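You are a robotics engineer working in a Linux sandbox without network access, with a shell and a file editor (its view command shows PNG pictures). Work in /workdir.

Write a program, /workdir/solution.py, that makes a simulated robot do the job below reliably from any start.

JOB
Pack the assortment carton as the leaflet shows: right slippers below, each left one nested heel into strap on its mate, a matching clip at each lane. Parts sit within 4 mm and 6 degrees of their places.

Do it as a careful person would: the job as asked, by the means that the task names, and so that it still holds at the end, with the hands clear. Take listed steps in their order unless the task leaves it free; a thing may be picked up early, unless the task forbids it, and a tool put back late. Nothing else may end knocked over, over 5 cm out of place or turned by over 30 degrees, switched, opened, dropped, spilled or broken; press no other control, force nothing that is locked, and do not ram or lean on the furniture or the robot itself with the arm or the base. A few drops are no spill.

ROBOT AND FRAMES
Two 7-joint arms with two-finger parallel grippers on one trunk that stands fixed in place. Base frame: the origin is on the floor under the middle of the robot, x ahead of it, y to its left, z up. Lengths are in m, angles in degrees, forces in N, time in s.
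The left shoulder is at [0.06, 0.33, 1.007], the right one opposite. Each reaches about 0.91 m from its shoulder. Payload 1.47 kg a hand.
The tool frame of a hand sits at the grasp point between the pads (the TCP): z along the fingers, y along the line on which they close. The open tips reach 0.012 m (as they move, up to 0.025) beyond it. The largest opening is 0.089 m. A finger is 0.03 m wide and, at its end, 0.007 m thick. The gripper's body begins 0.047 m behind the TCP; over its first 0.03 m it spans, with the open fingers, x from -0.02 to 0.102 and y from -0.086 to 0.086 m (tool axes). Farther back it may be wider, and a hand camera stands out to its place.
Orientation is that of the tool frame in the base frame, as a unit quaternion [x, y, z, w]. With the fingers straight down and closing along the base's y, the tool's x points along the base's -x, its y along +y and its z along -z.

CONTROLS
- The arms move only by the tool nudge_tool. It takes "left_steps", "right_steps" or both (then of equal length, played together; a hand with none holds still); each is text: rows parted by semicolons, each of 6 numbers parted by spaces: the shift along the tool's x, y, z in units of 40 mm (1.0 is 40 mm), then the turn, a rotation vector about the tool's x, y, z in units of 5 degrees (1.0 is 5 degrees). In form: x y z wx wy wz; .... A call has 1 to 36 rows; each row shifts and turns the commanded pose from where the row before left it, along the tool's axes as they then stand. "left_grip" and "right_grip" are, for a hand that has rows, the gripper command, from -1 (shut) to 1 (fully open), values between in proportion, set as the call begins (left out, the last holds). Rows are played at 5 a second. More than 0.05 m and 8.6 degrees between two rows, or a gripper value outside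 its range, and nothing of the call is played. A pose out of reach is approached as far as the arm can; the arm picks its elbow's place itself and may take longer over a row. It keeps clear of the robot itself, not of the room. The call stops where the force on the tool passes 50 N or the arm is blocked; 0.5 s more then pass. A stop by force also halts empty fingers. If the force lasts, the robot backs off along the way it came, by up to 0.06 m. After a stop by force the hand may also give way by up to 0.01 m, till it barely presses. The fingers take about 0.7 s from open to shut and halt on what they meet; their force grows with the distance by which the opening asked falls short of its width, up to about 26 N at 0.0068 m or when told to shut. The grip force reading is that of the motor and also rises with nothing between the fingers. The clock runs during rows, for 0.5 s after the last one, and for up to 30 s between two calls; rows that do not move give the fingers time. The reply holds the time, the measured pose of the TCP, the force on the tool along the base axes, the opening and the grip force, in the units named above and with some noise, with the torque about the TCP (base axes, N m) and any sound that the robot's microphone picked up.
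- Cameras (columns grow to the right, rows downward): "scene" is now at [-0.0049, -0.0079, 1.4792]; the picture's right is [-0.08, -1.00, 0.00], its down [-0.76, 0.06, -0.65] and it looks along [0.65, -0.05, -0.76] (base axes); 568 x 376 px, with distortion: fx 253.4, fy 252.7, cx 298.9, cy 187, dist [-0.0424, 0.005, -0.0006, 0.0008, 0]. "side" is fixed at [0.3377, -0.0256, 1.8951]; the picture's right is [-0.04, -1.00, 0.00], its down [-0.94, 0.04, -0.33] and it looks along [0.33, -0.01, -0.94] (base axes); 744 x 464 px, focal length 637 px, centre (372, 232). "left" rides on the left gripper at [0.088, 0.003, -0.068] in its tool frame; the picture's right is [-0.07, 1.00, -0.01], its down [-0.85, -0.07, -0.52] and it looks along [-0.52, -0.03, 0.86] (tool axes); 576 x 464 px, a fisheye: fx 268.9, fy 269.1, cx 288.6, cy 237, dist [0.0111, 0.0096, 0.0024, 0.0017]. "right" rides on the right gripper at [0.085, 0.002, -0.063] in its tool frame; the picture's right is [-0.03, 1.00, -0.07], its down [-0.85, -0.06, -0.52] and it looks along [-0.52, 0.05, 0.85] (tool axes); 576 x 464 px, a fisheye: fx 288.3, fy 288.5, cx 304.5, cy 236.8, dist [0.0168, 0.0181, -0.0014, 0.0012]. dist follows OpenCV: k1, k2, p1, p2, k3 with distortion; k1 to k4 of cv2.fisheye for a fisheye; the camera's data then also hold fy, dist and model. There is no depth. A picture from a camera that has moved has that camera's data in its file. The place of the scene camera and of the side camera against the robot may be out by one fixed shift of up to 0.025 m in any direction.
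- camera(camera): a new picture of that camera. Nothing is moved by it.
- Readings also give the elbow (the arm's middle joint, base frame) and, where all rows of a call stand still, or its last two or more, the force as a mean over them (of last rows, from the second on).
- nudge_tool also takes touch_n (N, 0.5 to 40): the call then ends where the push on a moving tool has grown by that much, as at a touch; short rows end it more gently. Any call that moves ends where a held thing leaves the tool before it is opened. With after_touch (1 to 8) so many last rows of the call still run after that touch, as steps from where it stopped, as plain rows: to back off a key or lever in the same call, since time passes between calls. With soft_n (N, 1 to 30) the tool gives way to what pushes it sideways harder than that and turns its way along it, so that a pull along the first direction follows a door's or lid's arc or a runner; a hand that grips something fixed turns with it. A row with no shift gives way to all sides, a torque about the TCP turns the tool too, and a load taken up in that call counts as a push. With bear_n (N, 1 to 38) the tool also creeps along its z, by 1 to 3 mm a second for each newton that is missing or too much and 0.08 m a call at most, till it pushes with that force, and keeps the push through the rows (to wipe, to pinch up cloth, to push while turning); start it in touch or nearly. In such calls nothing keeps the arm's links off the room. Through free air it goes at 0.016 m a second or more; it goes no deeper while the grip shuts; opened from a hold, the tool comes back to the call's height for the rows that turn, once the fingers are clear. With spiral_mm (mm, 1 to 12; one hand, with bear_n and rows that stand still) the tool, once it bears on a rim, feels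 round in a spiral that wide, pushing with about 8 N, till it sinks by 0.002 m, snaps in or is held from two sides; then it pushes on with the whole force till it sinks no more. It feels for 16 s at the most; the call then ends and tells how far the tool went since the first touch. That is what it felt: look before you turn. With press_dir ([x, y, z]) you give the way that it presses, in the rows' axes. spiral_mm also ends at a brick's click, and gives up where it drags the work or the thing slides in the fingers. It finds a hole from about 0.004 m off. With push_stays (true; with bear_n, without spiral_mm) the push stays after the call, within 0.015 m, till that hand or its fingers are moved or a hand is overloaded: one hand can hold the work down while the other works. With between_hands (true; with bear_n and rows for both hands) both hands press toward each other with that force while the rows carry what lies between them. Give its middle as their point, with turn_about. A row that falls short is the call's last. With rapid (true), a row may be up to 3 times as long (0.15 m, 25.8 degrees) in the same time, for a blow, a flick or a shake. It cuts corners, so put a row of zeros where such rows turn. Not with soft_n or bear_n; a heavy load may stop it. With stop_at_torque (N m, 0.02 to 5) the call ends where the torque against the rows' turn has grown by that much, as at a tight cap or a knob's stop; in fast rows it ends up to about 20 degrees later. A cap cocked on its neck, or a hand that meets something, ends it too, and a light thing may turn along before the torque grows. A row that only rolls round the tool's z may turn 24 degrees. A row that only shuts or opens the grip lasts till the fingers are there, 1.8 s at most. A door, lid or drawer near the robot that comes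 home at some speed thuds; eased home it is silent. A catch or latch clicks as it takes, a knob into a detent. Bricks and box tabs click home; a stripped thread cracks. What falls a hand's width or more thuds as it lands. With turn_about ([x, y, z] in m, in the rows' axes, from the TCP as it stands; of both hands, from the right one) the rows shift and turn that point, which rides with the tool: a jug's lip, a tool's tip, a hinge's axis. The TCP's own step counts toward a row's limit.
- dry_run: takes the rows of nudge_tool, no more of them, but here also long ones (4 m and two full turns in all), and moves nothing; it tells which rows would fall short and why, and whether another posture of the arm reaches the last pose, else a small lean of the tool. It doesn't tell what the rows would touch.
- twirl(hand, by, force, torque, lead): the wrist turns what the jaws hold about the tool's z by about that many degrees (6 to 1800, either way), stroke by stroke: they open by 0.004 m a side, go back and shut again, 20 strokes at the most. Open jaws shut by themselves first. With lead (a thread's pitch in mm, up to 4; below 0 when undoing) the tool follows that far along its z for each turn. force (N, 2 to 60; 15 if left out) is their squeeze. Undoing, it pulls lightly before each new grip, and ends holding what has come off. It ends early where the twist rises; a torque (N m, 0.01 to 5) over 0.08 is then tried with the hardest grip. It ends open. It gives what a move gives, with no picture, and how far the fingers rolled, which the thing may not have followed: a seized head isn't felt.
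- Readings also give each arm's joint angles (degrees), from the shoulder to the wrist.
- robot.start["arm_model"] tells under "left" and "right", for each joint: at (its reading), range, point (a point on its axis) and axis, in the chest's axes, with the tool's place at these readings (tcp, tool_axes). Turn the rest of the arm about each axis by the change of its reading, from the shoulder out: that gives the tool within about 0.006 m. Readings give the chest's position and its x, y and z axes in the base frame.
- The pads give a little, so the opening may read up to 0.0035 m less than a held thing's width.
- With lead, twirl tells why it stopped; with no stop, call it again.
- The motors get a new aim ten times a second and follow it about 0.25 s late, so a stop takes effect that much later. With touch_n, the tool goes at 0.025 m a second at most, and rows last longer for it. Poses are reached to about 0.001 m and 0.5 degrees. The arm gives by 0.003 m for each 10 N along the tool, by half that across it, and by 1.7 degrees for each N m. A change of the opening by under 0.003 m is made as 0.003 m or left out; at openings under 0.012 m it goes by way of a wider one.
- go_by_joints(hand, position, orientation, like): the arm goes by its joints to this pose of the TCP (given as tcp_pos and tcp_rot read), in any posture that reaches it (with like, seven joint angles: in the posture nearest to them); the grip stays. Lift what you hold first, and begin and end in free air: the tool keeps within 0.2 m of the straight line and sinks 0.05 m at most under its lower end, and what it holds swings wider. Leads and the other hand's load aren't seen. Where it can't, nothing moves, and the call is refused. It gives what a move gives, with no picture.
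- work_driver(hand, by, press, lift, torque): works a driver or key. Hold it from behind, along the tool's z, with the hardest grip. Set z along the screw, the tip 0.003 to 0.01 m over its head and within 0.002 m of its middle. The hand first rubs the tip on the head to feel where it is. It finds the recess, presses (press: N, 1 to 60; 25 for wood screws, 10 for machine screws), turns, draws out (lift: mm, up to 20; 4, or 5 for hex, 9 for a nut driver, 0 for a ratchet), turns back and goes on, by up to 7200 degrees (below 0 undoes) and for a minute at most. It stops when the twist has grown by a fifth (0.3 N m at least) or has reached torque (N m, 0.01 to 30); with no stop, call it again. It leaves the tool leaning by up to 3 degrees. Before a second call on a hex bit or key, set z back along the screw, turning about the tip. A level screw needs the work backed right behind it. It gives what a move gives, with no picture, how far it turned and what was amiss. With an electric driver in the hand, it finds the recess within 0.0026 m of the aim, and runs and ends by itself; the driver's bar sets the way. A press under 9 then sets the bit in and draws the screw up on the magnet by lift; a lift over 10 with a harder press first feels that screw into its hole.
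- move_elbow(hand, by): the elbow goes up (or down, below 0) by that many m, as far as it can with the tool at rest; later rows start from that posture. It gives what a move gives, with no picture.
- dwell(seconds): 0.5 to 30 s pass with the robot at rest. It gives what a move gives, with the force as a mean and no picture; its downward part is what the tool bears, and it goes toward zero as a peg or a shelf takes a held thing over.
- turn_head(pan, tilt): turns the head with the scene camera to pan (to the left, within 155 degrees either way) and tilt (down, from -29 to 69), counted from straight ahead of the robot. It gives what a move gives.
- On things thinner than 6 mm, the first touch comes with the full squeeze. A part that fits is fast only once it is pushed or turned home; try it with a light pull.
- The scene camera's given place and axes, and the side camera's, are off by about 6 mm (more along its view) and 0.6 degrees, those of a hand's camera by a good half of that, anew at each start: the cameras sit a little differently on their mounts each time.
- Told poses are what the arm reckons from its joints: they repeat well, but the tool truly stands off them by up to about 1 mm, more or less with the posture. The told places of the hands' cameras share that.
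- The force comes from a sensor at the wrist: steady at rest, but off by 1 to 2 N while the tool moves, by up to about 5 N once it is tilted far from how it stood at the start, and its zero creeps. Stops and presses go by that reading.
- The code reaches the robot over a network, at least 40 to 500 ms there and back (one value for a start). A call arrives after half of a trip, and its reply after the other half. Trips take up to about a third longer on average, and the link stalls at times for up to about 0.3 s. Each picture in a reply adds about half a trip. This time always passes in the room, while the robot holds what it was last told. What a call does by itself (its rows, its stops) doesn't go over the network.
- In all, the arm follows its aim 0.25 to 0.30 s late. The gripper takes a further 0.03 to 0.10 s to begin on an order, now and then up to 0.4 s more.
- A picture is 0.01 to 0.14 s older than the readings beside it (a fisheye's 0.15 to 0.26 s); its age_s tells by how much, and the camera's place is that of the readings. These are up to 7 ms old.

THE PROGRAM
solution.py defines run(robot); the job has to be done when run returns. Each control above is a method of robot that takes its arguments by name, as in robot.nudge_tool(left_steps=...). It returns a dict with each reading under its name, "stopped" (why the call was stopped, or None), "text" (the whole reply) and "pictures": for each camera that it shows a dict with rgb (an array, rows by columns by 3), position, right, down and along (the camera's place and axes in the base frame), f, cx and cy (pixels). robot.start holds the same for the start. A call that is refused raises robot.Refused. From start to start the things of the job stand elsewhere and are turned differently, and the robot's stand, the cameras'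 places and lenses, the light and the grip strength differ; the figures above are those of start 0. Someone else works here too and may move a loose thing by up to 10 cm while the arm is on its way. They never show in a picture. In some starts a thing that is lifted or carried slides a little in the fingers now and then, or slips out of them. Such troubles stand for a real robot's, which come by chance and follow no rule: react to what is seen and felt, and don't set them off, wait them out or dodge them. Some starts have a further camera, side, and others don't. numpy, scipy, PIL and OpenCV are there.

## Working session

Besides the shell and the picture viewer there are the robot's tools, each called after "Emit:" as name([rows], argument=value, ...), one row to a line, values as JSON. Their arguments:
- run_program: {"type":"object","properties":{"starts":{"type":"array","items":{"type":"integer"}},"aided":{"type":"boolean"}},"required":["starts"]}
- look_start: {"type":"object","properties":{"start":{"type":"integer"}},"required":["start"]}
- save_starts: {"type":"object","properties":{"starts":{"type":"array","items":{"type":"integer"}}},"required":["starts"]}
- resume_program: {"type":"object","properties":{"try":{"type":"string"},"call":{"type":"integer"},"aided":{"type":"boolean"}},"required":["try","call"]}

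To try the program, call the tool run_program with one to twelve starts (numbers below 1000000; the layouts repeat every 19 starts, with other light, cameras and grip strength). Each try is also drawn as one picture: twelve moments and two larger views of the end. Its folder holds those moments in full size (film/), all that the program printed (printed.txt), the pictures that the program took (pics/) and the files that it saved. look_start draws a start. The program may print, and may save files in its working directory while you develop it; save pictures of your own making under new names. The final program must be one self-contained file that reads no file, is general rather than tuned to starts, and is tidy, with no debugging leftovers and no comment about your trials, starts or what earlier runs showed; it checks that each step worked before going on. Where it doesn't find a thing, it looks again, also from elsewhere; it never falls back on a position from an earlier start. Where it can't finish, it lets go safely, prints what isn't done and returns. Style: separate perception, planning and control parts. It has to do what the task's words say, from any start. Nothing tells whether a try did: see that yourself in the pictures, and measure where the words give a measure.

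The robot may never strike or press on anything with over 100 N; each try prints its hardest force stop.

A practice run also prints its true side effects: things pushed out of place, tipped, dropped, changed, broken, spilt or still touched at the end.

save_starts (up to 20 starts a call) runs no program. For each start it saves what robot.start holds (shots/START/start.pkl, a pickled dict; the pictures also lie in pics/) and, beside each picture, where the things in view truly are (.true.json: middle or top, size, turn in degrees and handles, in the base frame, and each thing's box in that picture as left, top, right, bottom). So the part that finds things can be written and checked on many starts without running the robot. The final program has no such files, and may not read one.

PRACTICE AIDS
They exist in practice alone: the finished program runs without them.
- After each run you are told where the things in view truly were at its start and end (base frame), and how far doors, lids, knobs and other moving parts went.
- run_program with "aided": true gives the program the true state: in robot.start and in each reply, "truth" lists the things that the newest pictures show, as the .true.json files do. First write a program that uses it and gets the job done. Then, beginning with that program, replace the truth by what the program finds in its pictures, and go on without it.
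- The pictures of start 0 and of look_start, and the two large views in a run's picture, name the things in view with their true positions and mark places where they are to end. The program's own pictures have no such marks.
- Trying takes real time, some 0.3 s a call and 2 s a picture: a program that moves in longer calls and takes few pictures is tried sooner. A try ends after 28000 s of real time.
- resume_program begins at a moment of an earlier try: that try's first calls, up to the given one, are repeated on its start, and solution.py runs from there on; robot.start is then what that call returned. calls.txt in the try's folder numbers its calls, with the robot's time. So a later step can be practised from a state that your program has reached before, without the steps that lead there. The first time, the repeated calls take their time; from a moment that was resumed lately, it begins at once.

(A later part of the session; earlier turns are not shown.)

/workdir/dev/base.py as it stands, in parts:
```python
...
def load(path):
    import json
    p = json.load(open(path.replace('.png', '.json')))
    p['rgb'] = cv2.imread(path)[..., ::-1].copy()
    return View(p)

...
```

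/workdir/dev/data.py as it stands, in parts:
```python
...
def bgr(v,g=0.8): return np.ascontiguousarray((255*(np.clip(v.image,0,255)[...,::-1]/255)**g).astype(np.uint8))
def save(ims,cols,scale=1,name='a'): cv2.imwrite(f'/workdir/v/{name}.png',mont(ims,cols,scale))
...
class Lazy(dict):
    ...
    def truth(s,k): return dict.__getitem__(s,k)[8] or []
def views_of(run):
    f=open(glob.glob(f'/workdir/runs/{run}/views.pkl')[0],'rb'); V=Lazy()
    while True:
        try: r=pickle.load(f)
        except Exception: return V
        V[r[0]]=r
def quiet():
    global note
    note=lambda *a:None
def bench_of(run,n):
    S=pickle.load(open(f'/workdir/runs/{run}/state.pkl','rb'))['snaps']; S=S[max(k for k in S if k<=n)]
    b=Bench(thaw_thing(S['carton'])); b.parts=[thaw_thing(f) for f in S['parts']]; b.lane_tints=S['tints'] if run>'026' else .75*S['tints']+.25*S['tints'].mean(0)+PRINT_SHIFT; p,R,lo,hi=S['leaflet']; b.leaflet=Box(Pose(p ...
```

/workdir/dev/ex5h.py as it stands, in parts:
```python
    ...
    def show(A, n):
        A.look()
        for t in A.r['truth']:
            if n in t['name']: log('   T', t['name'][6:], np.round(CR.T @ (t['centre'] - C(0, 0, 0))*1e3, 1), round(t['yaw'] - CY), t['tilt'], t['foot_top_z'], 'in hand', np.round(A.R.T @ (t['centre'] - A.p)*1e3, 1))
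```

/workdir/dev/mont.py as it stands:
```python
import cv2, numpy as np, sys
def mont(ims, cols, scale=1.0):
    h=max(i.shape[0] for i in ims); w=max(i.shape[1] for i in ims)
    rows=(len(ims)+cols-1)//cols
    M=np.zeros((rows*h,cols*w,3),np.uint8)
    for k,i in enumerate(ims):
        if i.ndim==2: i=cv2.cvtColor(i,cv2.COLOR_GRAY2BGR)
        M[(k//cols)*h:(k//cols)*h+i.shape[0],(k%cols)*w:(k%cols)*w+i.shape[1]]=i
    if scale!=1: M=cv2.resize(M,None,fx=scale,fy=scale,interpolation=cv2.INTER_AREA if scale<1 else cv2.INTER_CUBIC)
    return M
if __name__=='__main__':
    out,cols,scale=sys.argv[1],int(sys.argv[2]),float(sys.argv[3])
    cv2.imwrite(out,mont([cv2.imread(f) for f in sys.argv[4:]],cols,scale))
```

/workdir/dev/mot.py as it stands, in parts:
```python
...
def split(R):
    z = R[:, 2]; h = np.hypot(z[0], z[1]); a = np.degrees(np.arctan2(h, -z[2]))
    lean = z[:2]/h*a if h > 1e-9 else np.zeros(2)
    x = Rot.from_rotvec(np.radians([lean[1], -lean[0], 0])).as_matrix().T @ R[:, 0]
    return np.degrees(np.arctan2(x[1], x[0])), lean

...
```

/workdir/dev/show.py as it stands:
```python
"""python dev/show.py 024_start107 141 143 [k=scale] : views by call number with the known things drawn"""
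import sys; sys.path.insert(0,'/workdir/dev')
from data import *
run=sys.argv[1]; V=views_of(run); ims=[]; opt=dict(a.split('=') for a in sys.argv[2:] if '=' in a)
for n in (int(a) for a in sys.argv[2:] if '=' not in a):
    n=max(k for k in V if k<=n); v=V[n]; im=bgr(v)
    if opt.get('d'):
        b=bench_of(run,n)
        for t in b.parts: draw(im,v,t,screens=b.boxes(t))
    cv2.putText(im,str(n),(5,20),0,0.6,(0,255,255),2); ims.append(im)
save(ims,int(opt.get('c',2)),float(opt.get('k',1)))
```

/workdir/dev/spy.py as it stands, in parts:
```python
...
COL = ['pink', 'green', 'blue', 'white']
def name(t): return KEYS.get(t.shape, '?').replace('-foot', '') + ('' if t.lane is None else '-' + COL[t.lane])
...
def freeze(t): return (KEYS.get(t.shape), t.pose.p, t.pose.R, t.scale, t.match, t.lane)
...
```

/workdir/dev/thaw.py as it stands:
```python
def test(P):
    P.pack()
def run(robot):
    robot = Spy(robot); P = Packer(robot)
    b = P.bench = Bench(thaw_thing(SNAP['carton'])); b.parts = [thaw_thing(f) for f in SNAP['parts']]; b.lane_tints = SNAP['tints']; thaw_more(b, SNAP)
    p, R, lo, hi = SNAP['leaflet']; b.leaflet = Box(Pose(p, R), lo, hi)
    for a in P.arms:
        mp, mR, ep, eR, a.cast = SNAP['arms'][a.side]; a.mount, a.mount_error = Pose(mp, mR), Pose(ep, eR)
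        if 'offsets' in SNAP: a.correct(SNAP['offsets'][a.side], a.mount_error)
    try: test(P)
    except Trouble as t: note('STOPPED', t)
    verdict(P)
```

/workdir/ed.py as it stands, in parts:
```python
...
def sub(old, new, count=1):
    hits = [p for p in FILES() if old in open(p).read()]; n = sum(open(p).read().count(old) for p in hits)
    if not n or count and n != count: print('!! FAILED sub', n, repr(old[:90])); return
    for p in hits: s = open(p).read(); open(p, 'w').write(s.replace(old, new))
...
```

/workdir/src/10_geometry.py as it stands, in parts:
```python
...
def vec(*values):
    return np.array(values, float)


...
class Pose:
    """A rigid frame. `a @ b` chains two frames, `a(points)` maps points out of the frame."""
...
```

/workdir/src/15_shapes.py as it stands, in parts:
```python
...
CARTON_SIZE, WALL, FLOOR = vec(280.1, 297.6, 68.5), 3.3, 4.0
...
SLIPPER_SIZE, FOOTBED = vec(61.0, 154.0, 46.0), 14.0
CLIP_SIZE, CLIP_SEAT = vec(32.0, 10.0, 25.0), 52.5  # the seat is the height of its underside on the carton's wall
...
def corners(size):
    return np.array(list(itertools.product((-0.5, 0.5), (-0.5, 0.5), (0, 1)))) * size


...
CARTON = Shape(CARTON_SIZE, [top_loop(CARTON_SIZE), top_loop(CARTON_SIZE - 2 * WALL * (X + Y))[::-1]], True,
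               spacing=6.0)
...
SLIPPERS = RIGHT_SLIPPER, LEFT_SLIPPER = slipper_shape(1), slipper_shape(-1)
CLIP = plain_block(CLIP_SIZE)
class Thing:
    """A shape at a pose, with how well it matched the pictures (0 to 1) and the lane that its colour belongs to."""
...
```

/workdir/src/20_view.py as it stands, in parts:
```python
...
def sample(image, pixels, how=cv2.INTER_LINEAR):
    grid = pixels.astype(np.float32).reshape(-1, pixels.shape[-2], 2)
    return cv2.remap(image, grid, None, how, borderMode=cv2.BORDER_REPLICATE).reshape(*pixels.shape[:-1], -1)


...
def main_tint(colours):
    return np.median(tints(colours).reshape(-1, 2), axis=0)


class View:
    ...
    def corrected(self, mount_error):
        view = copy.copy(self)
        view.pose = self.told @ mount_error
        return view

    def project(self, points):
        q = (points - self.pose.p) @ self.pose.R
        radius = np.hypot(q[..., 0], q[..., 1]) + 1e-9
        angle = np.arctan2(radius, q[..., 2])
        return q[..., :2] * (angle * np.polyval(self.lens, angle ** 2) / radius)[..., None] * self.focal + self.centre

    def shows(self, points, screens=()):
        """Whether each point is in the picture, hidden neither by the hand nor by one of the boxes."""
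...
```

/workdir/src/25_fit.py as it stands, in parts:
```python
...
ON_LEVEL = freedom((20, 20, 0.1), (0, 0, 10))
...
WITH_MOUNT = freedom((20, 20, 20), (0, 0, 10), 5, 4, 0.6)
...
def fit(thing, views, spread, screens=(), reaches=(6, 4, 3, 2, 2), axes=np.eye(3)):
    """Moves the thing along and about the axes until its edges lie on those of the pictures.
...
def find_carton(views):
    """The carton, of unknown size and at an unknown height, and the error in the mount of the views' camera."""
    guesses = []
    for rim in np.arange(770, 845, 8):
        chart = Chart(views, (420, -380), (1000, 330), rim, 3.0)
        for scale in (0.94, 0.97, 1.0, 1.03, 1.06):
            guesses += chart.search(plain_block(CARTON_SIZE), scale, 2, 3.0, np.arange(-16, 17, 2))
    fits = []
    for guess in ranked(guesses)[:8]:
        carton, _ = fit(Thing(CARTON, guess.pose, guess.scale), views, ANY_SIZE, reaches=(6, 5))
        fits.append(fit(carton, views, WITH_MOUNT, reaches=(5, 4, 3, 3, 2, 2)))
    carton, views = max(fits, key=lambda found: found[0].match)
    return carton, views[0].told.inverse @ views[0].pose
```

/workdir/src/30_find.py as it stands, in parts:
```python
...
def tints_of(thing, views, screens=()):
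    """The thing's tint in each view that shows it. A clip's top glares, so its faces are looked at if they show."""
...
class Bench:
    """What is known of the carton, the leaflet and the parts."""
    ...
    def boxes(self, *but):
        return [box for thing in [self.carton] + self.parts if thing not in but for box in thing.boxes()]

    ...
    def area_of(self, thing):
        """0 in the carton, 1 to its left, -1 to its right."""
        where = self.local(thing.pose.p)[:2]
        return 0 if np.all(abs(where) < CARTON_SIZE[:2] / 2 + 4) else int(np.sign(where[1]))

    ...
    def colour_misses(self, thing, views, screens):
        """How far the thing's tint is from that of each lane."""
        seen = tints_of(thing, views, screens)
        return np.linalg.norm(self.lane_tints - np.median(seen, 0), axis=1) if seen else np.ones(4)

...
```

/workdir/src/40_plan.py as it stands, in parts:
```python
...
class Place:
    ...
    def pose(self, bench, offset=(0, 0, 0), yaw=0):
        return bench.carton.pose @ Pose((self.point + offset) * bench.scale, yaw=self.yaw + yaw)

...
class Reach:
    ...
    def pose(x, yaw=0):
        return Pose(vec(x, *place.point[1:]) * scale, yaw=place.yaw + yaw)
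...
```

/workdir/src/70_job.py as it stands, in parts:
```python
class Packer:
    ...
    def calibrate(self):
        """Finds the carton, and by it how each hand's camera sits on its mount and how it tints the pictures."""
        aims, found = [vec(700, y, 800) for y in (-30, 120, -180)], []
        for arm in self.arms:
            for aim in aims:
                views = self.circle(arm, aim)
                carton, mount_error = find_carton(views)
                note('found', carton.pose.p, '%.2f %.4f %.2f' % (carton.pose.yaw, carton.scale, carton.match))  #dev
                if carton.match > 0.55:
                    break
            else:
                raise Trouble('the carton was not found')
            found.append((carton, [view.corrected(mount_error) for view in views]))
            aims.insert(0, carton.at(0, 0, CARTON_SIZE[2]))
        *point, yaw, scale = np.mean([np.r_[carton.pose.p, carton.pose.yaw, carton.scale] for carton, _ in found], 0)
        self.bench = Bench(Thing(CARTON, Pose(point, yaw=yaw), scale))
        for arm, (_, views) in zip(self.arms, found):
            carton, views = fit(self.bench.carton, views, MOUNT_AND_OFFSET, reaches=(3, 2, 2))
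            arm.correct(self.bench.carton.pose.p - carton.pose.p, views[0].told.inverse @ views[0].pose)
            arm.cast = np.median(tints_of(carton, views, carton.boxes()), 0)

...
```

```bash
cd /workdir; ./seg 033_start145 56 420 150 | grep -v "felt\|^carton\|unwound" | cut -c1-130 | head -150
```

```text
56|115 survey 1
divider 0.70 [630 275 745] T[-2.5 -2.2 2.7] y0.9 t0
divider 0.61 [652 248 745] T[-2.1 -2.8 2.8] y0.9 t0
divider 0.58 [653 222 745] T[-0.5 -3.3 2.8] y0.9 t0
right-white 0.58 [642 406 745] T[1.6 -3.9 -1.7] y1.2 t0
left-pink 0.58 [544 434 745] T[1.1 -3 -1.7] y0.9 t0
left-green 0.56 [835 446 745] T[-0.8 -7.6 -1.7] y0.7 t0
left-white 0.53 [747 410 745] T[0.5 -5.7 -1.7] y0.3 t0
56|115 == far end piece
56|115 carry right put_end_piece lean 0 w15 gcost 0 cost 34 [-39 0 4] -65 t0
59|133 track piece 0.91 [-0.3 0.9 -0 ] t0 T[0.2 0.7 -1.7] y1.1 t0
62|141 grip w14.9/28 [14 46 -0 80 -0 54 10] twist -10 slack 80
65|146 load piece w14.9/28 assumed T[-0.5 0.4 -1.2] y0.0 t1 own t0
76|169 track piece 0.67 [-0.7 1 -0.1] t0 T[0.3 0.1 -1.2] y0.5 t0
76|169 at [-168.1 0.7 -0.1] -0.3
76|169 == far end piece
94|217 track piece 0.45 [2.7 0.2 -0 ] t0 T[-4.2 0.7 -1.3] y1.2 t0
94|217 at [0.2 -2.7 -0 ] -0.0
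94|217 == far end piece
105|241 track piece 0.54 [1.9 0.4 -0 ] t0 T[-4.6 1 -1.2] y1.2 t0
105|241 at [0.4 -2 -0 ] 0.1
105|241 == near end piece
105|241 carry right put_end_piece lean 0 w15 gcost 0 cost 15 [-54 0 4] 65 t0
108|249 track piece 0.91 [0.4 0.9 -0 ] t0 T[-0.5 -0.1 -1.7] y0.3 t0
111|257 grip w14.9/28 [22 55 -20 66 19 61 0] twist -9 slack 47
114|263 load piece w14.9/28 assumed T[-0.7 -0.4 -1.1] y-0.4 t0 own t0
125|286 track piece 0.78 [-0.4 -1.5 -0.1] t0 T[0 -0.7 -1.1] y0.6 t0
125|286 at [75.6 -0.4 -0.1] -0.5
125|286 == near end piece
135|312 track piece 0.66 [-0 0.2 0 ] t0 T[1.1 0.1 -1.2] y0.3 t0
135|312 at [-0.2 -0 0 ] 0.1
135|312 == right divider
137|316 carry left put_divider lean 15 w3 gcost 5 cost 5 [0 -72 4] 180 t0
139|319 track divider 0.80 [-0.6 -0.8 -0 ] t0 T[0.1 -2.5 2.8] y0.9 t0
142|327 grip w2.7/24 [18 30 -8 112 2 24 10] twist 9 slack 183
146|334 load divider w2.7/25 assumed T[-0.2 -1.5 2.5] y-0.1 t1 own t0
155|350 track divider 0.52 [0.8 0.5 -0 ] t0 T[-0.1 -1.9 -0.4] y0.9 t0
155|350 at [-0.9 -0.5 -0 ] -0.5
155|350 == middle divider
155|350 carry left put_divider lean 15 w3 gcost 5 cost 5 [0 0 4] 180 t0
157|354 track divider 0.75 [-2.2 -1.1 -0 ] t0 T[0.1 -1.7 2.8] y1.0 t0
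160|362 grip w2.7/25 [18 29 -10 113 7 23 3] twist 7 slack 187
163|367 load divider w2.7/25 assumed T[-0.7 -2 4.2] y0.4 t1 own t0
172|383 track divider 0.52 [-0.6 1.1 -0 ] t0 T[-0.4 -2.1 -0.2] y1.2 t0
172|383 at [0.6 -1.2 -0 ] -0.6
172|383 == left divider
172|383 carry left put_divider lean 20 w3 gcost 0 cost 0 [0 72 4] 180 t0
174|386 track divider 0.40 [7.3 -2.9 0 ] t0 T[-9.7 -4.4 2.7] y0.8 t6
174|386 TROUBLE the part is not where it should be
174|386 == left divider
180|399 track right-white 0.56 [0.9 -0.4 -0 ] t0 T[0.7 -3.5 -1.6] y1.7 t0
180|399 cands divider
0.66 [-57 248 32] t5 T[-0.9 -0.3 0.5] y0.6 t6
0.65 [-57 248 32] t5 T[1 0.3 0.4] y0.6 t6
0.52 [-54 235 41] t35 T[-2.8 15.5 0.8] y0.5 t6
189|431 cands divider
0.72 [-145 -13 34] t0 T[14 -143.2 -2 ] y-89.2 t0
0.64 [-58 248 31] t6 T[1.8 0.9 1.2] y0.4 t6
0.63 [-58 248 31] t6 T[-1.8 -0.9 1.3] y0.4 t6
189|431 confirm divider 0.63 [-58 248 31] [-0 -0.1 1 ] y-1 T[1.8 0.9 1.2] y0.4 t6 True
189|431 == left divider
192|451 carry left put_divider lean 20 w3 gcost 0 cost 0 [0 72 4] 0 t0
194|454 track divider 0.89 [2.7 -1.5 -0.1] t6 T[-0.9 2.3 1.3] y0.8 t6
197|462 grip w2.7/24 [7 24 -1 122 20 14 -14] twist 4 slack 231
200|467 load divider w2.7/25 assumed T[0.3 2.1 1.4] y-0.1 t1 own t0
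209|484 track divider 0.53 [0.1 -1.5 0 ] t0 T[0.6 2.4 0.1] y1.2 t0
209|484 at [0.1 -1.6 0 ] -0.5
209|484 == inspect
214|494 present divider 0.67
219|505 present piece 0.62
219|505 present piece 0.58
219|505 present divider 0.18
219|505 track divider 0.45 [6.5 -1 -0 ] t0 T[-9.2 -0.7 0.1] y1.1 t0
219|505 present divider 0.10
219|505 track divider 0.46 [0.1 1.3 -0 ] t0 T[1 0.8 0.1] y1.1 t0
219|505 == middle divider
222|511 carry right shift lean 20 w3 gcost 0 cost 0 [0 0 4] 180 t0
225|516 track divider 0.82 [6 -0.7 -0 ] t0 T[-15.2 0.1 0.1] y1.0 t0
228|524 grip w2.7/24 [24 51 12 76 -31 40 50] twist -29 slack 70
232|532 MISS None [10 1.7 8 ] [24 49 14 69 -27 48 45]
236|536 track divider 0.82 [-0.7 -0.2 0 ] t0 T[-1.7 0.2 -0.1] y0.5 t0
236|536 at [0.7 0.2 0 ] -0.4
236|536 == right slipper 1
236|536 carry right put_slipper lean 0 w75 gcost 0 cost 13 [-59 42 60] 180 t0
238|542 track right-pink 0.72 [-1.3 2.2 -0 ] t0 T[0.2 -2.3 -1.6] y0.8 t0
242|553 grip w64.0/5 [-23 31 11 109 10 44 -21] twist 9 slack 176
245|561 load right-pink w64.0/5 assumed T[-0.4 -1.4 -0.6] y-0.6 t1 own t0
245|561 seen m0.75 [-0 0.7 -0.6] [-1.8 0 -0 ] T[-0.4 -2.1 0 ] y-0.6 t1 own t2
254|574 track right-pink 0.83 [-1 0.4 -0 ] t0 T[-0.5 -1.3 -0.7] y1.1 t0
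254|574 at [-91.8 -67.7 57 ] -91.9
254|574 == right slipper 1
254|574 carry left put_slipper lean 0 w51 gcost 2 cost 6 [-29 108 4] -90 t0
259|586 track right-pink 0.79 [-0.4 0.3 0 ] t0 T[-0.1 -1.7 -0.7] y0.9 t0
263|596 grip w42.1/7 [29 46 -1 69 -8 70 32] twist 26 slack 52
266|603 load right-pink w42.1/6 assumed T[0.5 1.2 0.8] y0.5 t3 own t0
266|603 seen m0.76 [-0 1.1 0.4] [-2.8 -0 -0 ] T[0.5 0.1 0.3] y0.5 t3 own t3
275|621 track right-pink 0.70 [-1.1 0.3 -0 ] t0 T[-1.2 -0.6 -0.4] y0.4 t0
275|621 at [-62.5 1.1 -0 ] -0.1
275|621 == right slipper 1
280|632 track right-pink 0.70 [0.3 0.6 -0 ] t0 T[-3.1 -1.2 -0.4] y0.9 t0
280|632 drift [0.3 0.6] -0.6 [0.3 0.6] -0.6
282|634 track right-pink 0.66 [0.9 -0.9 -0 ] t0 T[-3 -1.4 -0.4] y1.7 t0
282|634 drift [0.9 -0.9] -0.4 [1.2 -0.3] -1.0
284|636 track right-pink 0.65 [0.3 0.4 -0 ] t0 T[-3.8 -1.5 -0.4] y1.8 t0
284|636 drift [0.3 0.4] -0.5 [1.4 0.1] -1.5
291|645 track right-pink 0.58 [-0.6 -1.1 -0 ] t0 T[-2.4 -0 -0.2] y1.7 t0
291|645 at [-1.1 0.2 -0 ] -0.3
291|645 == right slipper 2
291|645 carry right put_slipper lean 30 w75 gcost 30 cost 53 [-59 -42 60] 0 t0
295|656 track right-green 0.70 [1.8 3.2 -0 ] t0 T[0.2 -2.3 -1.7] y0.6 t0
299|666 grip w64.0/6 [10 78 -14 36 -1 37 3] twist 5 slack 6
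302|674 load right-green w63.7/6 assumed T[2.5 -2.8 0 ] y1.0 t2 own t0
302|674 seen m0.77 [0 0.7 -0.2] [-1.7 -0 0 ] T[2.5 -3.4 0.1] y1.0 t2 own t2
311|687 track right-green 0.84 [-0.6 -1 0 ] t0 T[0.8 -0.9 -0.4] y0.5 t0
311|687 at [-93.4 -80.5 57 ] 89.8
311|687 == right slipper 2
311|687 carry left put_slipper lean 0 w51 gcost 2 cost 10 [-20 36 14] -90 t8
315|697 track right-green 0.77 [-1.1 -0.6 0 ] t0 T[1.9 -0.4 -0.4] y0.4 t0
319|707 grip w42.1/8 [26 40 -1 82 12 54 20] twist 29 slack 83
322|714 load right-green w41.6/6 assumed T[-0.5 -4 2.6] y1.1 t5 own t8
322|714 seen m0.75 [0 0.9 0.3] [-2.3 0 0 ] T[-0.5 -5 2.2] y1.1 t5 own t6
331|732 track right-green 0.64 [-3.5 -4.8 -0 ] t0 T[-1.9 -0.1 -0.3] y1.6 t0
331|732 at [-57.7 3.6 -0 ] 0.7
331|732 == right slipper 2
338|745 track right-green 0.70 [-0.8 0.1 -0 ] t0 T[-2.5 -0.5 -0.3] y1.6 t0
338|745 drift [-0.8 0.1] 0.7 [-0.8 0.1] 0.7
340|747 track right-green 0.67 [-0.6 0.5 -0 ] t0 T[-2.8 -0.6 -0.3] y0.9 t0
340|747 drift [-0.6 0.5] 1.4 [-1.4 0.6] 2.1
342|749 track right-green 0.69 [-0.8 -0.6 -0 ] t0 T[-3.2 -0.3 -0.3] y1.4 t0
342|749 drift [-0.8 -0.6] 0.9 [-2.2 0 ] 3.0
349|756 track right-green 0.59 [-1.6 -0.7 0 ] t0 T[-2 0.2 -0.3] y0.9 t0
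349|756 at [-0.7 1.2 0 ] 0.4
349|756 == right slipper 3
349|756 carry right put_slipper lean 10 w51 gcost 12 cost 24 [-30 -36 14] -90 t8
352|764 track right-blue 0.70 [-1.8 1.4 -0 ] t0 T[-0.1 -1.4 -1.6] y0.7 t0
356|774 grip w42.4/8 [-18 39 8 95 12 41 -26] twist 14 slack 128
359|781 load right-blue w42.9/9 assumed T[1.3 -0.3 -1.6] y1.4 t8 own t8
359|781 seen m0.76 [-0 -0.1 -1.6] [0.1 0 0 ] T[1.3 -0.2 -0 ] y1.4 t8 own t9
368|799 track right-blue 0.61 [-2.2 1.5 -0 ] t0 T[-0.1 -0.7 -0.6] y0.6 t0
368|799 at [-61.3 2.2 -0 ] 0.6
368|799 == right slipper 3
374|816 track right-blue 0.73 [1.3 -0.4 -0 ] t0 T[-3.3 -1.1 -0.6] y1.3 t0
374|816 drift [1.3 -0.4] -0.2 [1.3 -0.4] -0.2
376|818 track right-blue 0.60 [-0.7 1.1 -0 ] t0 T[-2.3 -1.2 -0.6] y0.8 t0
376|818 drift [-0.7 1.1] -0.6 [0.7 0.7] -0.8
378|820 track right-blue 0.63 [-1 1 -0] t0 T[-1.5 -0.9 -0.6] y1.6 t0
378|820 drift [-1 1] -0.4 [-0.3 1.7] -1.2
385|828 track right-blue 0.61 [-2.1 -1.8 -0 ] t0 T[-1.4 -0.3 -0.6] y1.0 t0
385|828 at [-1.8 1.8 -0 ] 0.2
385|828 == right slipper 3
```

```bash
cd /workdir; cat > dev/t23.py <<'E'
from data import *
quiet()
def scatter(carton, views):
    rims = np.array([fit(carton, [view], ON_LEVEL, reaches=(3, 2, 2))[0].pose(corners(CARTON_SIZE)) for view in views])
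    return rims.var(0).sum(-1).mean()
E=[]
for d in sorted(glob.glob('/workdir/runs/'+sys.argv[1])):
  run=d.split('/')[-1]
  try: V=views_of(run); ks=sorted(V); b=bench_of(run,70)
  except Exception: continue
  if ks[0]>15: continue
  T=[t for k in ks[:24] for t in V.truth(k)]
  z=[t['centre'][2]*1e3-t['size'][2]*500 for t in T if 'piece' in t['name']][:1]
  s=[max(t['size'])*1e3/290 for t in T if 'piece' in t['name']][:1]
  if not z: continue
  r=[]
  for kk in (ks[:6],ks[6:12]):
    vs=[V[k].corrected(Pose()) for k in kk]
    c,ws=fit(b.carton,vs,WITH_MOUNT,reaches=(8,6,5,4,3,3,2,2))
    r.append((c.pose.p[2]-z[0],100*(c.scale-s[0]),scatter(c,ws)))
  r=np.array(r); w=1/(r[:,2]+0.05)
  E.append(np.r_[r[:,:2].mean(0),np.average(r[:,:2],0,w),r[0,:2],r[1,:2]])
  if r[:,2].max()>0.2: print(run,r.ravel(),E[-1][:4])
E=np.array(E); print(E.mean(0),E.std(0),abs(E).max(0),sep='\n')
E
cd dev; python t23.py '03*'
```

```text
033_start143 [ 1.  -0.4  0.1  1.3  0.5  0.4] [ 1.1  0.   1.  -0.2]
033_start145 [-1.   0.5  0.1  4.8 -1.   1.6] [ 1.9 -0.2 -0.6  0.4]
[-0.2  0.  -0.3  0.1 -0.5  0.   0.1  0. ]
[0.6 0.3 0.4 0.3 0.6 0.3 1.  0.4]
[1.9 0.7 1.3 0.7 2.5 0.6 4.8 1. ]
```

```bash
cd /workdir; cat ed.py; python - <<'E'
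import sys; sys.path.insert(0,'/workdir')
from ed import *
sub('''    return carton, views[0].told.inverse @ views[0].pose
''','''    return carton, views[0].told.inverse @ views[0].pose


def agreed_carton(sightings):
    """The mean of the cartons that sets of views show. A set counts less the more its views disagree."""
    figures, weights = [], []
    for carton, views in sightings:
        rims = [fit(carton, [view], ON_LEVEL, reaches=(3, 2, 2))[0].pose(corners(CARTON_SIZE)) for view in views]
        figures.append(np.r_[carton.pose.p, carton.pose.yaw, carton.scale])
        weights.append(1 / (0.05 + np.var(rims, axis=0).sum(-1).mean()))
    *point, yaw, scale = np.average(figures, 0, weights)
    return Thing(CARTON, Pose(point, yaw=yaw), scale)
''')
sub('''        *point, yaw, scale = np.mean([np.r_[carton.pose.p, carton.pose.yaw, carton.scale] for carton, _ in found], 0)
        self.bench = Bench(Thing(CARTON, Pose(point, yaw=yaw), scale))
''','''        self.bench = Bench(agreed_carton(found))
''')
E
python dev/show.py 033_start140 49 51 53 55 k=0.9 d=1; ./seg 033_start140 200 700 150 | grep -v "felt\|carton 0\|unwound" | cut -c1-140 | grep -n "==\|survey\|confirm\|right-\|TROUBLE" | awk 'NR>12' | head -60
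```

```text
import glob
FILES = lambda: sorted(glob.glob('/workdir/src/*.py')) + ['/workdir/dev/spy.py', '/workdir/dev/thaw.py']
def sub(old, new, count=1):
    hits = [p for p in FILES() if old in open(p).read()]; n = sum(open(p).read().count(old) for p in hits)
    if not n or count and n != count: print('!! FAILED sub', n, repr(old[:90])); return
    for p in hits: s = open(p).read(); open(p, 'w').write(s.replace(old, new))
def between(start, end, new):
    """replaces from `start` up to (not including) `end`"""
    hits = [p for p in FILES() if start in open(p).read()]; s = open(hits[0]).read() if hits else ''
    if len(hits) != 1 or s.count(start) != 1 or end and end not in s[s.index(start) + len(start):]:
        print('!! FAILED between', hits, repr(start[:90])); open('/tmp/failed_%d.txt' % len(new), 'w').write(new); print('   saved /tmp/failed_%d.txt' % len(new)); return
    a = s.index(start); b = s.index(end, a + len(start)) if end else len(s)
    open(hits[0], 'w').write(s[:a] + new + s[b:])
23:248|558 track right-pink 0.74 [-0.9 0.2 -0 ] t0 T[-0.3 -1.6 -0 ] y0.3 t0
25:255|568 track right-pink 0.70 [-1.9 -1.1 -0 ] t0 T[0.2 -0.4 -0.1] y-0.1 t0
27:255|568 == right slipper 2
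29:257|575 track right-green 0.79 [-0 1 0] t0 T[346.1 -47.8 0.4] y-6.5 t0
31:264|595 load right-green w65.9/6 assumed T[85.1 -435.2 -88.5] y2.1 t0 own t0
33:273|610 track right-green 0.84 [-2.8 -3.3 0 ] t0 T[91.8 -430.6 -62.3] y2.7 t0
35:273|610 == right slipper 2
37:277|620 track right-green 0.80 [0.9 0.2 0 ] t0 T[90.6 -430.9 -62.3] y2.7 t0
39:284|637 load right-green w43.5/6 assumed T[-364.5 -136.9 -69.7] y-87.3 t0 own t8
41:293|656 track right-green 0.74 [-2.9 -4.5 -0 ] t0 T[-364.4 -112.4 -3.8] y-89.3 t0
43:293|656 == right slipper 2
44:298|667 track right-green 0.71 [-1.6 -0.6 -0 ] t0 T[-369.8 -128.4 -3.8] y-90.8 t0
46:300|669 track right-green 0.72 [-1.6 0.5 -0 ] t0 T[-368.3 -154.5 -3.8] y-89.8 t0
48:302|671 track right-green 0.68 [-0.8 1.2 -0 ] t0 T[-367.7 -169.2 -3.8] y-89.2 t0
50:309|680 track right-green 0.74 [-1.4 -1.8 -0 ] t0 T[-366.7 -172.7 -3.7] y-88.9 t0
52:309|680 == right slipper 3
53:317|692 survey -1
54:right-white 0.74 [637 -461 735] T[0.7 -1.7 0.4] y0.5 t0
61:327|718 survey 1
64:327|718 == right slipper 3
65:334|745 cands right-blue
69:343|780 cands right-blue
73:349|810 cands right-blue
77:356|844 cands right-blue
81:362|874 cands right-blue
87:369|904 cands right-blue
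91:375|935 track right-white 0.79 [0.3 0 -0 ] t0 T[0.4 -1.7 0.4] y0.5 t0
94:375|935 cands right-blue
99:384|973 cands right-blue
104:390|1004 cands right-blue
109:397|1034 cands right-blue
113:403|1066 track right-white 0.81 [-0.8 -0.4 0 ] t0 T[1.2 -1.3 0.4] y0.2 t0
115:403|1066 cands right-blue
120:410|1099 cands right-blue
125:416|1130 cands right-blue
129:416|1130 == right slipper 3
130:427|1161 survey -1
131:right-white 0.74 [636 -462 735] T[0.9 -1.1 0.4] y0.3 t0
138:436|1186 survey 1
141:436|1186 == right slipper 3
142:443|1213 cands right-blue
146:453|1250 cands right-blue
150:459|1280 cands right-blue
154:467|1315 cands right-blue
158:473|1346 cands right-blue
164:480|1376 cands right-blue
168:486|1407 track right-white 0.76 [0.4 0.7 0 ] t0 T[0.6 -1.8 0.4] y0.5 t0
171:486|1407 cands right-blue
176:494|1442 cands right-blue
181:503|1477 cands right-blue
186:510|1508 cands right-blue
190:516|1539 track right-white 0.82 [-0.6 -0.3 0 ] t0 T[1.2 -1.5 0.4] y0.2 t0
192:516|1539 cands right-blue
197:523|1573 cands right-blue
202:529|1604 cands right-blue
206:529|1604 == right slipper 4
208:532|1625 track right-white 0.79 [0.7 0.1 -0 ] t0 T[0.5 -1.6 0.4] y0.4 t0
210:539|1642 load right-white w44.2/6 assumed T[0.3 -5.9 2.8] y0.8 t2 own t0
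212:548|1663 track right-white 0.69 [-1.4 -1.7 0 ] t0 T[-0.1 -1.3 0.3] y0.4 t0
214:548|1663 == right slipper 4Traceback (most recent call last):
  File "/workdir/dev/show.py", line 8, in <module>
    b=bench_of(run,n)
  File "/workdir/dev/data.py", line 48, in bench_of
    S=pickle.load(open(f'/workdir/runs/{run}/state.pkl','rb'))['snaps']; S=S[max(k for k in S if k<=n)]
                                                                             ~~~^^^^^^^^^^^^^^^^^^^^^^
ValueError: max() iterable argument is empty
```

View /workdir/v/a.png

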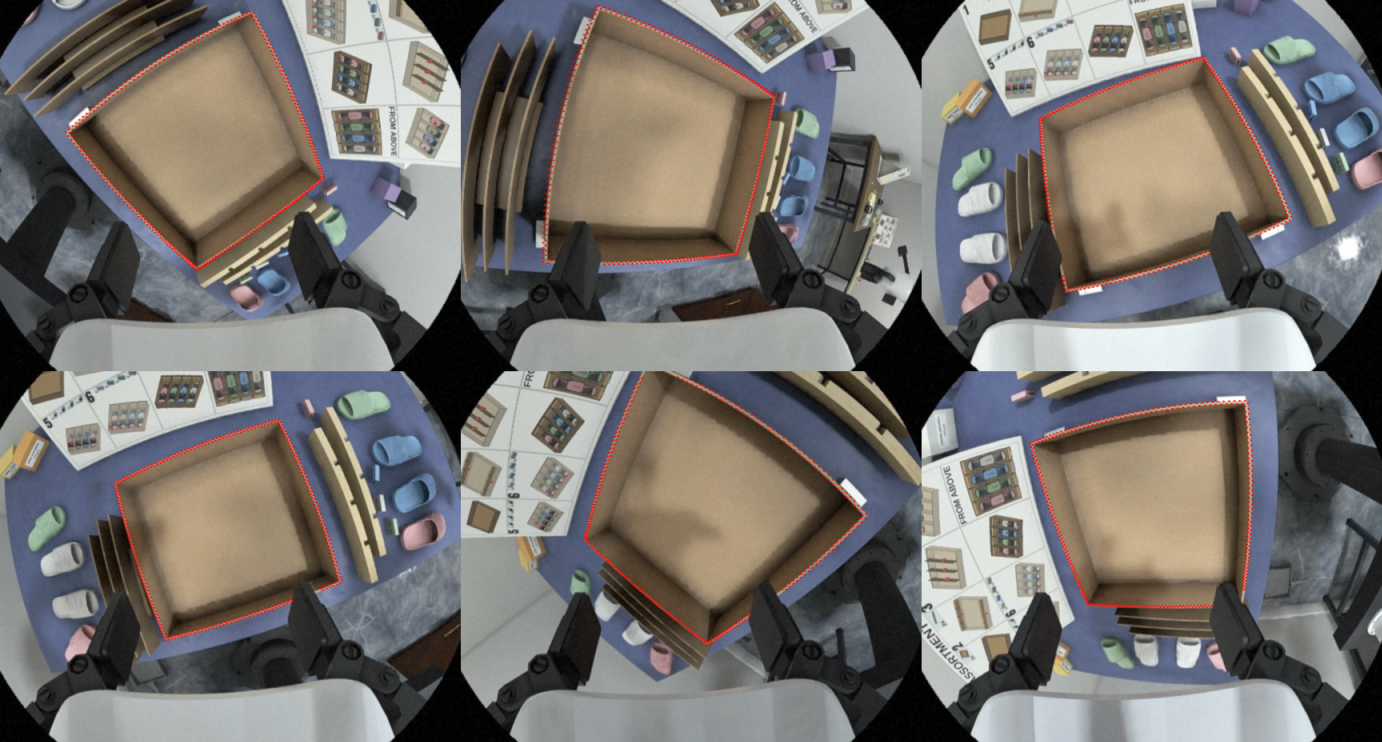

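```bash
cd /workdir; cat > dev/t25.py <<'E'
from data import *
quiet()
run=sys.argv[1]; V=views_of(run); b=bench_of(run,70); ks=[k for k in sorted(V) if k<=int(sys.argv[2])]
print(b.lane_tints.round(2).tolist(), V[ks[-1]].cast, V[ks[-5]].cast)
for kk in (ks[-8:-4],ks[-4:]):
    vs=[V[k] for k in kk]; T={t['name']:t for v in vs for t in v.truth if 'slipper' in t['name']}
    for n,t in T.items():
        if np.sign(t['centre'][1])!=np.sign(vs[0].pose.p[1]): continue
        th=Thing(SLIPPERS['left-foot' in n],Pose(np.r_[vec(*t['centre'][:2])*1e3,b.table],yaw=t['yaw']),b.scale)
        th,_=fit(th,vs,ON_LEVEL)
        print(n,th.pose.p.round(),'%.2f'%th.match,np.round(tints_of(th,vs),2).tolist(),b.colour_misses(th,vs,()))
save([bgr(V[k]) for k in ks[-4:]+ks[-10:-8]],3,.8)
E
cd dev; python t25.py 033_start140 55
```

```text
[[0.03, 0.31], [-0.3, 0.14], [-0.38, 0.44], [-0.18, 0.27]] [ 0.2 -0.2] [ 0.1 -0.4]
small pink right-foot slipper [ 855. -492.  735.] 0.77 [[0.11, 0.3], [0.04, 0.3], [0.1, 0.3]] [0.1 0.4 0.5 0.3]
small pink left-foot slipper [ 525. -490.  735.] 0.66 [[0.05, 0.3], [0.05, 0.3], [0.07, 0.31]] [0.  0.4 0.5 0.2]
small green left-foot slipper [ 722. -479.  735.] 0.71 [[-0.33, 0.1], [-0.32, 0.11], [-0.32, 0.1], [-0.32, 0.11]] [0.4 0.  0.3 0.2]
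small white right-foot slipper [ 637. -462.  735.] 0.72 [[-0.14, 0.28], [-0.13, 0.25], [-0.16, 0.27]] [0.2 0.2 0.3 0. ]
small green right-foot slipper [557. 353. 735.] 0.64 [[-0.27, 0.11], [-0.27, 0.12], [-0.2, 0.18]] [0.4 0.  0.3 0.2]
small blue right-foot slipper [906. 341. 735.] 0.77 [[-0.28, 0.2], [-0.33, 0.22]] [0.3 0.1 0.2 0.1]
small blue left-foot slipper [763. 351. 735.] 0.69 [[-0.34, 0.48], [-0.35, 0.51], [-0.35, 0.33], [-0.35, 0.26]] [0.4 0.3 0.1 0.2]
small white left-foot slipper [667. 342. 735.] 0.73 [[-0.18, 0.21], [-0.12, 0.25], [-0.19, 0.2], [-0.1, 0.22]] [0.2 0.2 0.3 0.1]
```

View /workdir/v/a.png

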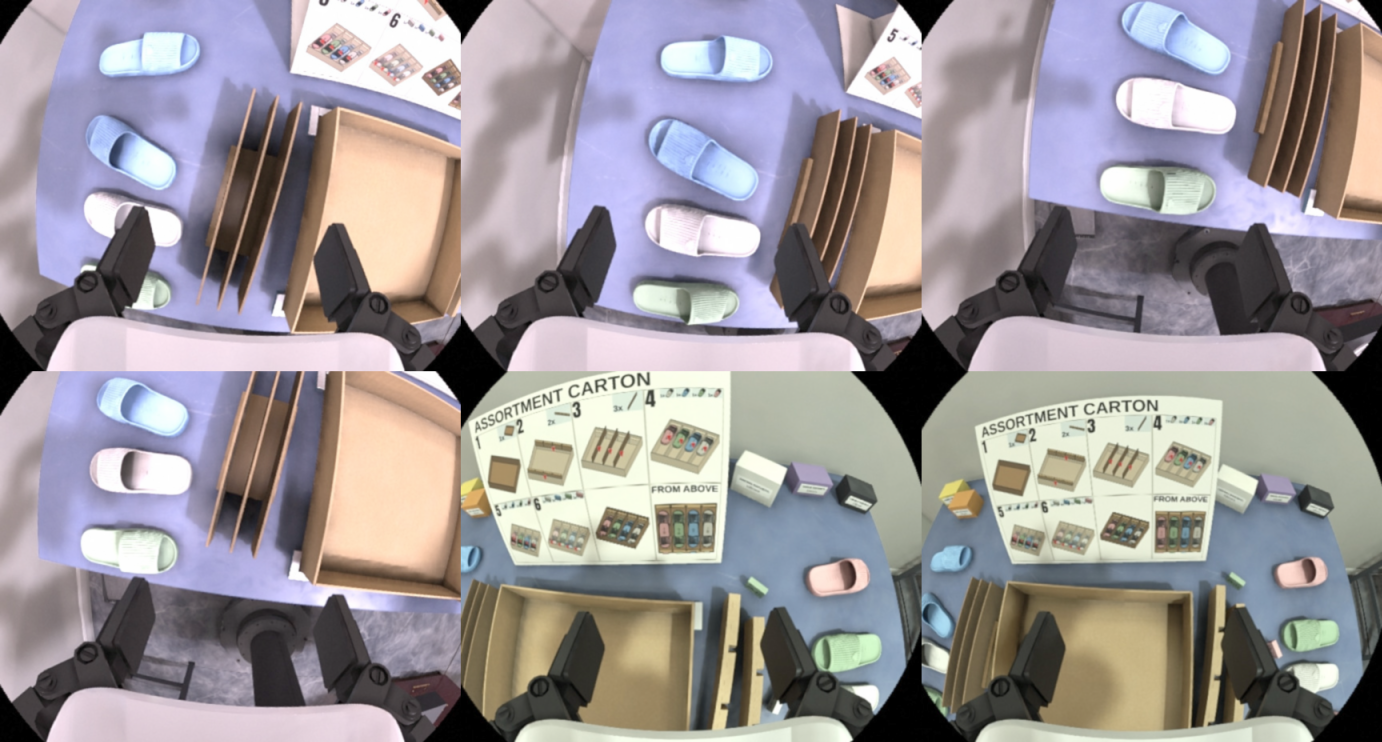

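```bash
cd /workdir; cat > dev/t26.py <<'E'
"""collects colour samples of surveyed things on all runs"""
from data import *
import re
quiet(); OUT=[]
for d in sorted(glob.glob('/workdir/runs/0[23]*')):
    run=d.split('/')[-1]
    if run<'026': continue
    try: L=open(d+'/log.txt').read(); V=views_of(run); b=bench_of(run,70)
    except Exception as e: continue
    ns=[int(m) for m in re.findall(r'(\d+)\|\d+ survey',L)][:2]
    if len(ns)<2 or sorted(V)[0]>15: continue
    for n,area in zip(ns,(-1,1)):
        kk=[k for k in sorted(V) if k<=n][-4:]; vs=[V[k] for k in kk]; T={t['name']:t for v in vs for t in v.truth or [] if 'slipper' in t['name'] or 'clip' in t['name']}
        things=[]
        for nm,t in T.items():
            lane=[i for i,c in enumerate(COL) if c in nm]
            if not lane: continue
            th=Thing(CLIP if 'clip' in nm else SLIPPERS['left-foot' in nm],Pose(np.r_[vec(*t['centre'][:2])*1e3,b.table],yaw=t['yaw']),b.scale,lane=lane[0])
            if b.area_of(th)!=area: continue
            th,_=fit(th,vs,ON_LEVEL); things.append(th)
        things+=[p for p in b.parts if p.shape is CLIP and p.lane==3 and b.area_of(p)==area]
        OUT.append((run,area,kk,[freeze(t) for t in things if t.match>.45]))
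pickle.dump(OUT,open('/workdir/dev/cols.pkl','wb')); print(len(OUT),sum(len(o[3]) for o in OUT))
V=views_of('033_start140')
for run,area,kk,ts in OUT:
    if run=='033_start140' and area==1:
        for t in map(thaw_thing,ts):
            for k in kk[:2]:
                v=V[k]; P=t.pose(np.array([(x,y,14) for x in (-15,0,15) for y in range(-60,61,4)])*t.scale); c=sample(v.image,v.project(P)); c=c[np.argsort(c[:,1])]
                print(name(t),c[[0,5,10,20,45,70,90]].round().astype(int).tolist())
E
cd dev; time python t26.py
```

```text
96 575
right-green [[9, 9, 8], [15, 13, 12], [22, 20, 20], [31, 26, 26], [44, 38, 39], [166, 180, 163], [245, 251, 242]]
right-green [[76, 85, 72], [92, 99, 84], [116, 121, 107], [162, 175, 161], [202, 219, 200], [221, 238, 219], [235, 249, 231]]
right-blue [[121, 147, 220], [145, 176, 250], [174, 204, 252], [220, 249, 253], [235, 253, 252], [233, 254, 254], [240, 255, 254]]
right-blue [[85, 104, 149], [110, 128, 184], [131, 150, 217], [180, 215, 254], [219, 250, 252], [229, 254, 254], [240, 255, 254]]
left-blue [[35, 45, 73], [47, 59, 91], [77, 94, 136], [150, 172, 240], [171, 197, 253], [234, 254, 255], [232, 255, 253]]
left-blue [[63, 76, 116], [112, 130, 193], [128, 150, 225], [146, 172, 248], [161, 191, 252], [187, 220, 251], [216, 248, 255]]
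left-white [[35, 30, 32], [43, 37, 38], [47, 40, 40], [53, 49, 53], [245, 241, 244], [254, 254, 254], [255, 255, 255]]
left-white [[151, 134, 145], [202, 186, 204], [216, 199, 218], [243, 221, 239], [253, 249, 253], [254, 254, 254], [255, 255, 255]]
real	0m23.044s
user	0m22.310s
sys	0m0.567s
```

```bash
cd /workdir; cat > dev/t27.py <<'E'
from data import *
quiet(); OUT=pickle.load(open('/workdir/dev/cols.pkl','rb'))
old=tints_of
def new(thing, views, screens=(), span=(0.3,0.42), lim=243):
    span = span if thing.shape in SLIPPERS else (0.2,0.2)
    shares = np.array(list(itertools.product(np.linspace(-1, 1, 15), repeat=2)))*span
    height = {CARTON: FLOOR, CLIP: CLIP_SIZE[2]}.get(thing.shape, FOOTBED)
    tops, faces = [], []
    for view in views:
        patches, facing = [(tops, np.insert(shares * thing.shape.size[:2], 2, height, 1))], thing.facing(view.pose.p)
        if thing.shape is CLIP and abs(facing) > 0.2:
            patches.append((faces, np.insert(1.6 * shares + (0, 0.5), 1, np.sign(facing) / 2, 1) * CLIP_SIZE))
        for found, patch in patches:
            points = thing.pose(patch * thing.scale)
            points = points[view.shows(points, screens)]
            if len(points) > 70:
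                found.append(sample(view.image, view.project(points)))
    if not (faces or tops): return [],0
    c=np.concatenate(faces or tops); top=c.max(1)
    return [main_tint(c[top<=max(lim,np.percentile(top,3))])-views[0].cast],(top>lim).mean()
R=[]; last=None
for run,area,kk,ts in OUT:
    if run!=last: V=views_of(run); b=bench_of(run,70); last=run
    vs=[V[k] for k in kk]
    for t in map(thaw_thing,ts):
        scr=[x for p in [b.carton]+b.parts if p.shape is not t.shape and p.shape is not CLIP and np.linalg.norm(p.middle-t.middle)>15 for x in p.boxes()]
        a=old(t,vs,scr); n,cl=new(t,vs,scr)
        if not a or not n: continue
        row=[run,name(t),cl]
        for x in (a,n):
            m=np.linalg.norm(b.lane_tints-np.median(x,0),axis=1); row+=[m[t.lane],np.delete(m,t.lane).min()-m[t.lane]]
        R.append(row)
for key in ('clip','t-'):
    S=[r for r in R if key in r[1]]; A=np.array([r[2:] for r in S]); print(key,len(S),'mean',A.mean(0).round(3).tolist(),'clipped>.5',(A[:,0]>.5).sum(),(A[:,0]>.95).sum())
    for r in sorted(S,key=lambda r:min(r[4],r[6]))[:9]: print('  ',r[0],r[1],np.round(r[2:],2).tolist())
E
cd dev; time python t27.py
```

```text
clip 191 mean [0.005, 0.066, 0.191, 0.066, 0.191] clipped>.5 1 1
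   031_start130 clip-green [0.0, 0.09, 0.06, 0.09, 0.06]
   030_start117 clip-white [1.0, 0.06, 0.08, 0.06, 0.09]
   031_start127 clip-green [0.0, 0.06, 0.08, 0.04, 0.1]
   032_start19 clip-white [0.0, 0.05, 0.09, 0.05, 0.09]
   032_start105 clip-white [0.0, 0.08, 0.09, 0.08, 0.09]
   033_start19 clip-white [0.0, 0.05, 0.1, 0.05, 0.1]
   031_start130 clip-white [0.0, 0.08, 0.1, 0.07, 0.1]
   031_start126 clip-green [0.0, 0.04, 0.11, 0.04, 0.11]
   031_start129 clip-green [0.0, 0.03, 0.11, 0.02, 0.11]
t- 384 mean [0.135, 0.06, 0.187, 0.06, 0.191] clipped>.5 29 0
   033_start140 right-blue [0.88, 0.25, -0.18, 0.11, 0.21]
   033_start140 left-white [0.8, 0.06, 0.1, 0.08, 0.06]
   031_start125 left-blue [0.61, 0.11, 0.08, 0.19, 0.19]
   031_start125 left-white [0.73, 0.08, 0.09, 0.08, 0.08]
   031_start130 left-pink [0.28, 0.06, 0.08, 0.05, 0.1]
   030_start122 right-white [0.03, 0.08, 0.09, 0.08, 0.09]
   031_start128 right-white [0.0, 0.09, 0.09, 0.09, 0.09]
   031_start128 left-white [0.01, 0.09, 0.09, 0.09, 0.09]
   032_start105 left-white [0.01, 0.07, 0.09, 0.07, 0.09]
real	0m9.397s
user	0m9.228s
sys	0m0.299s
```

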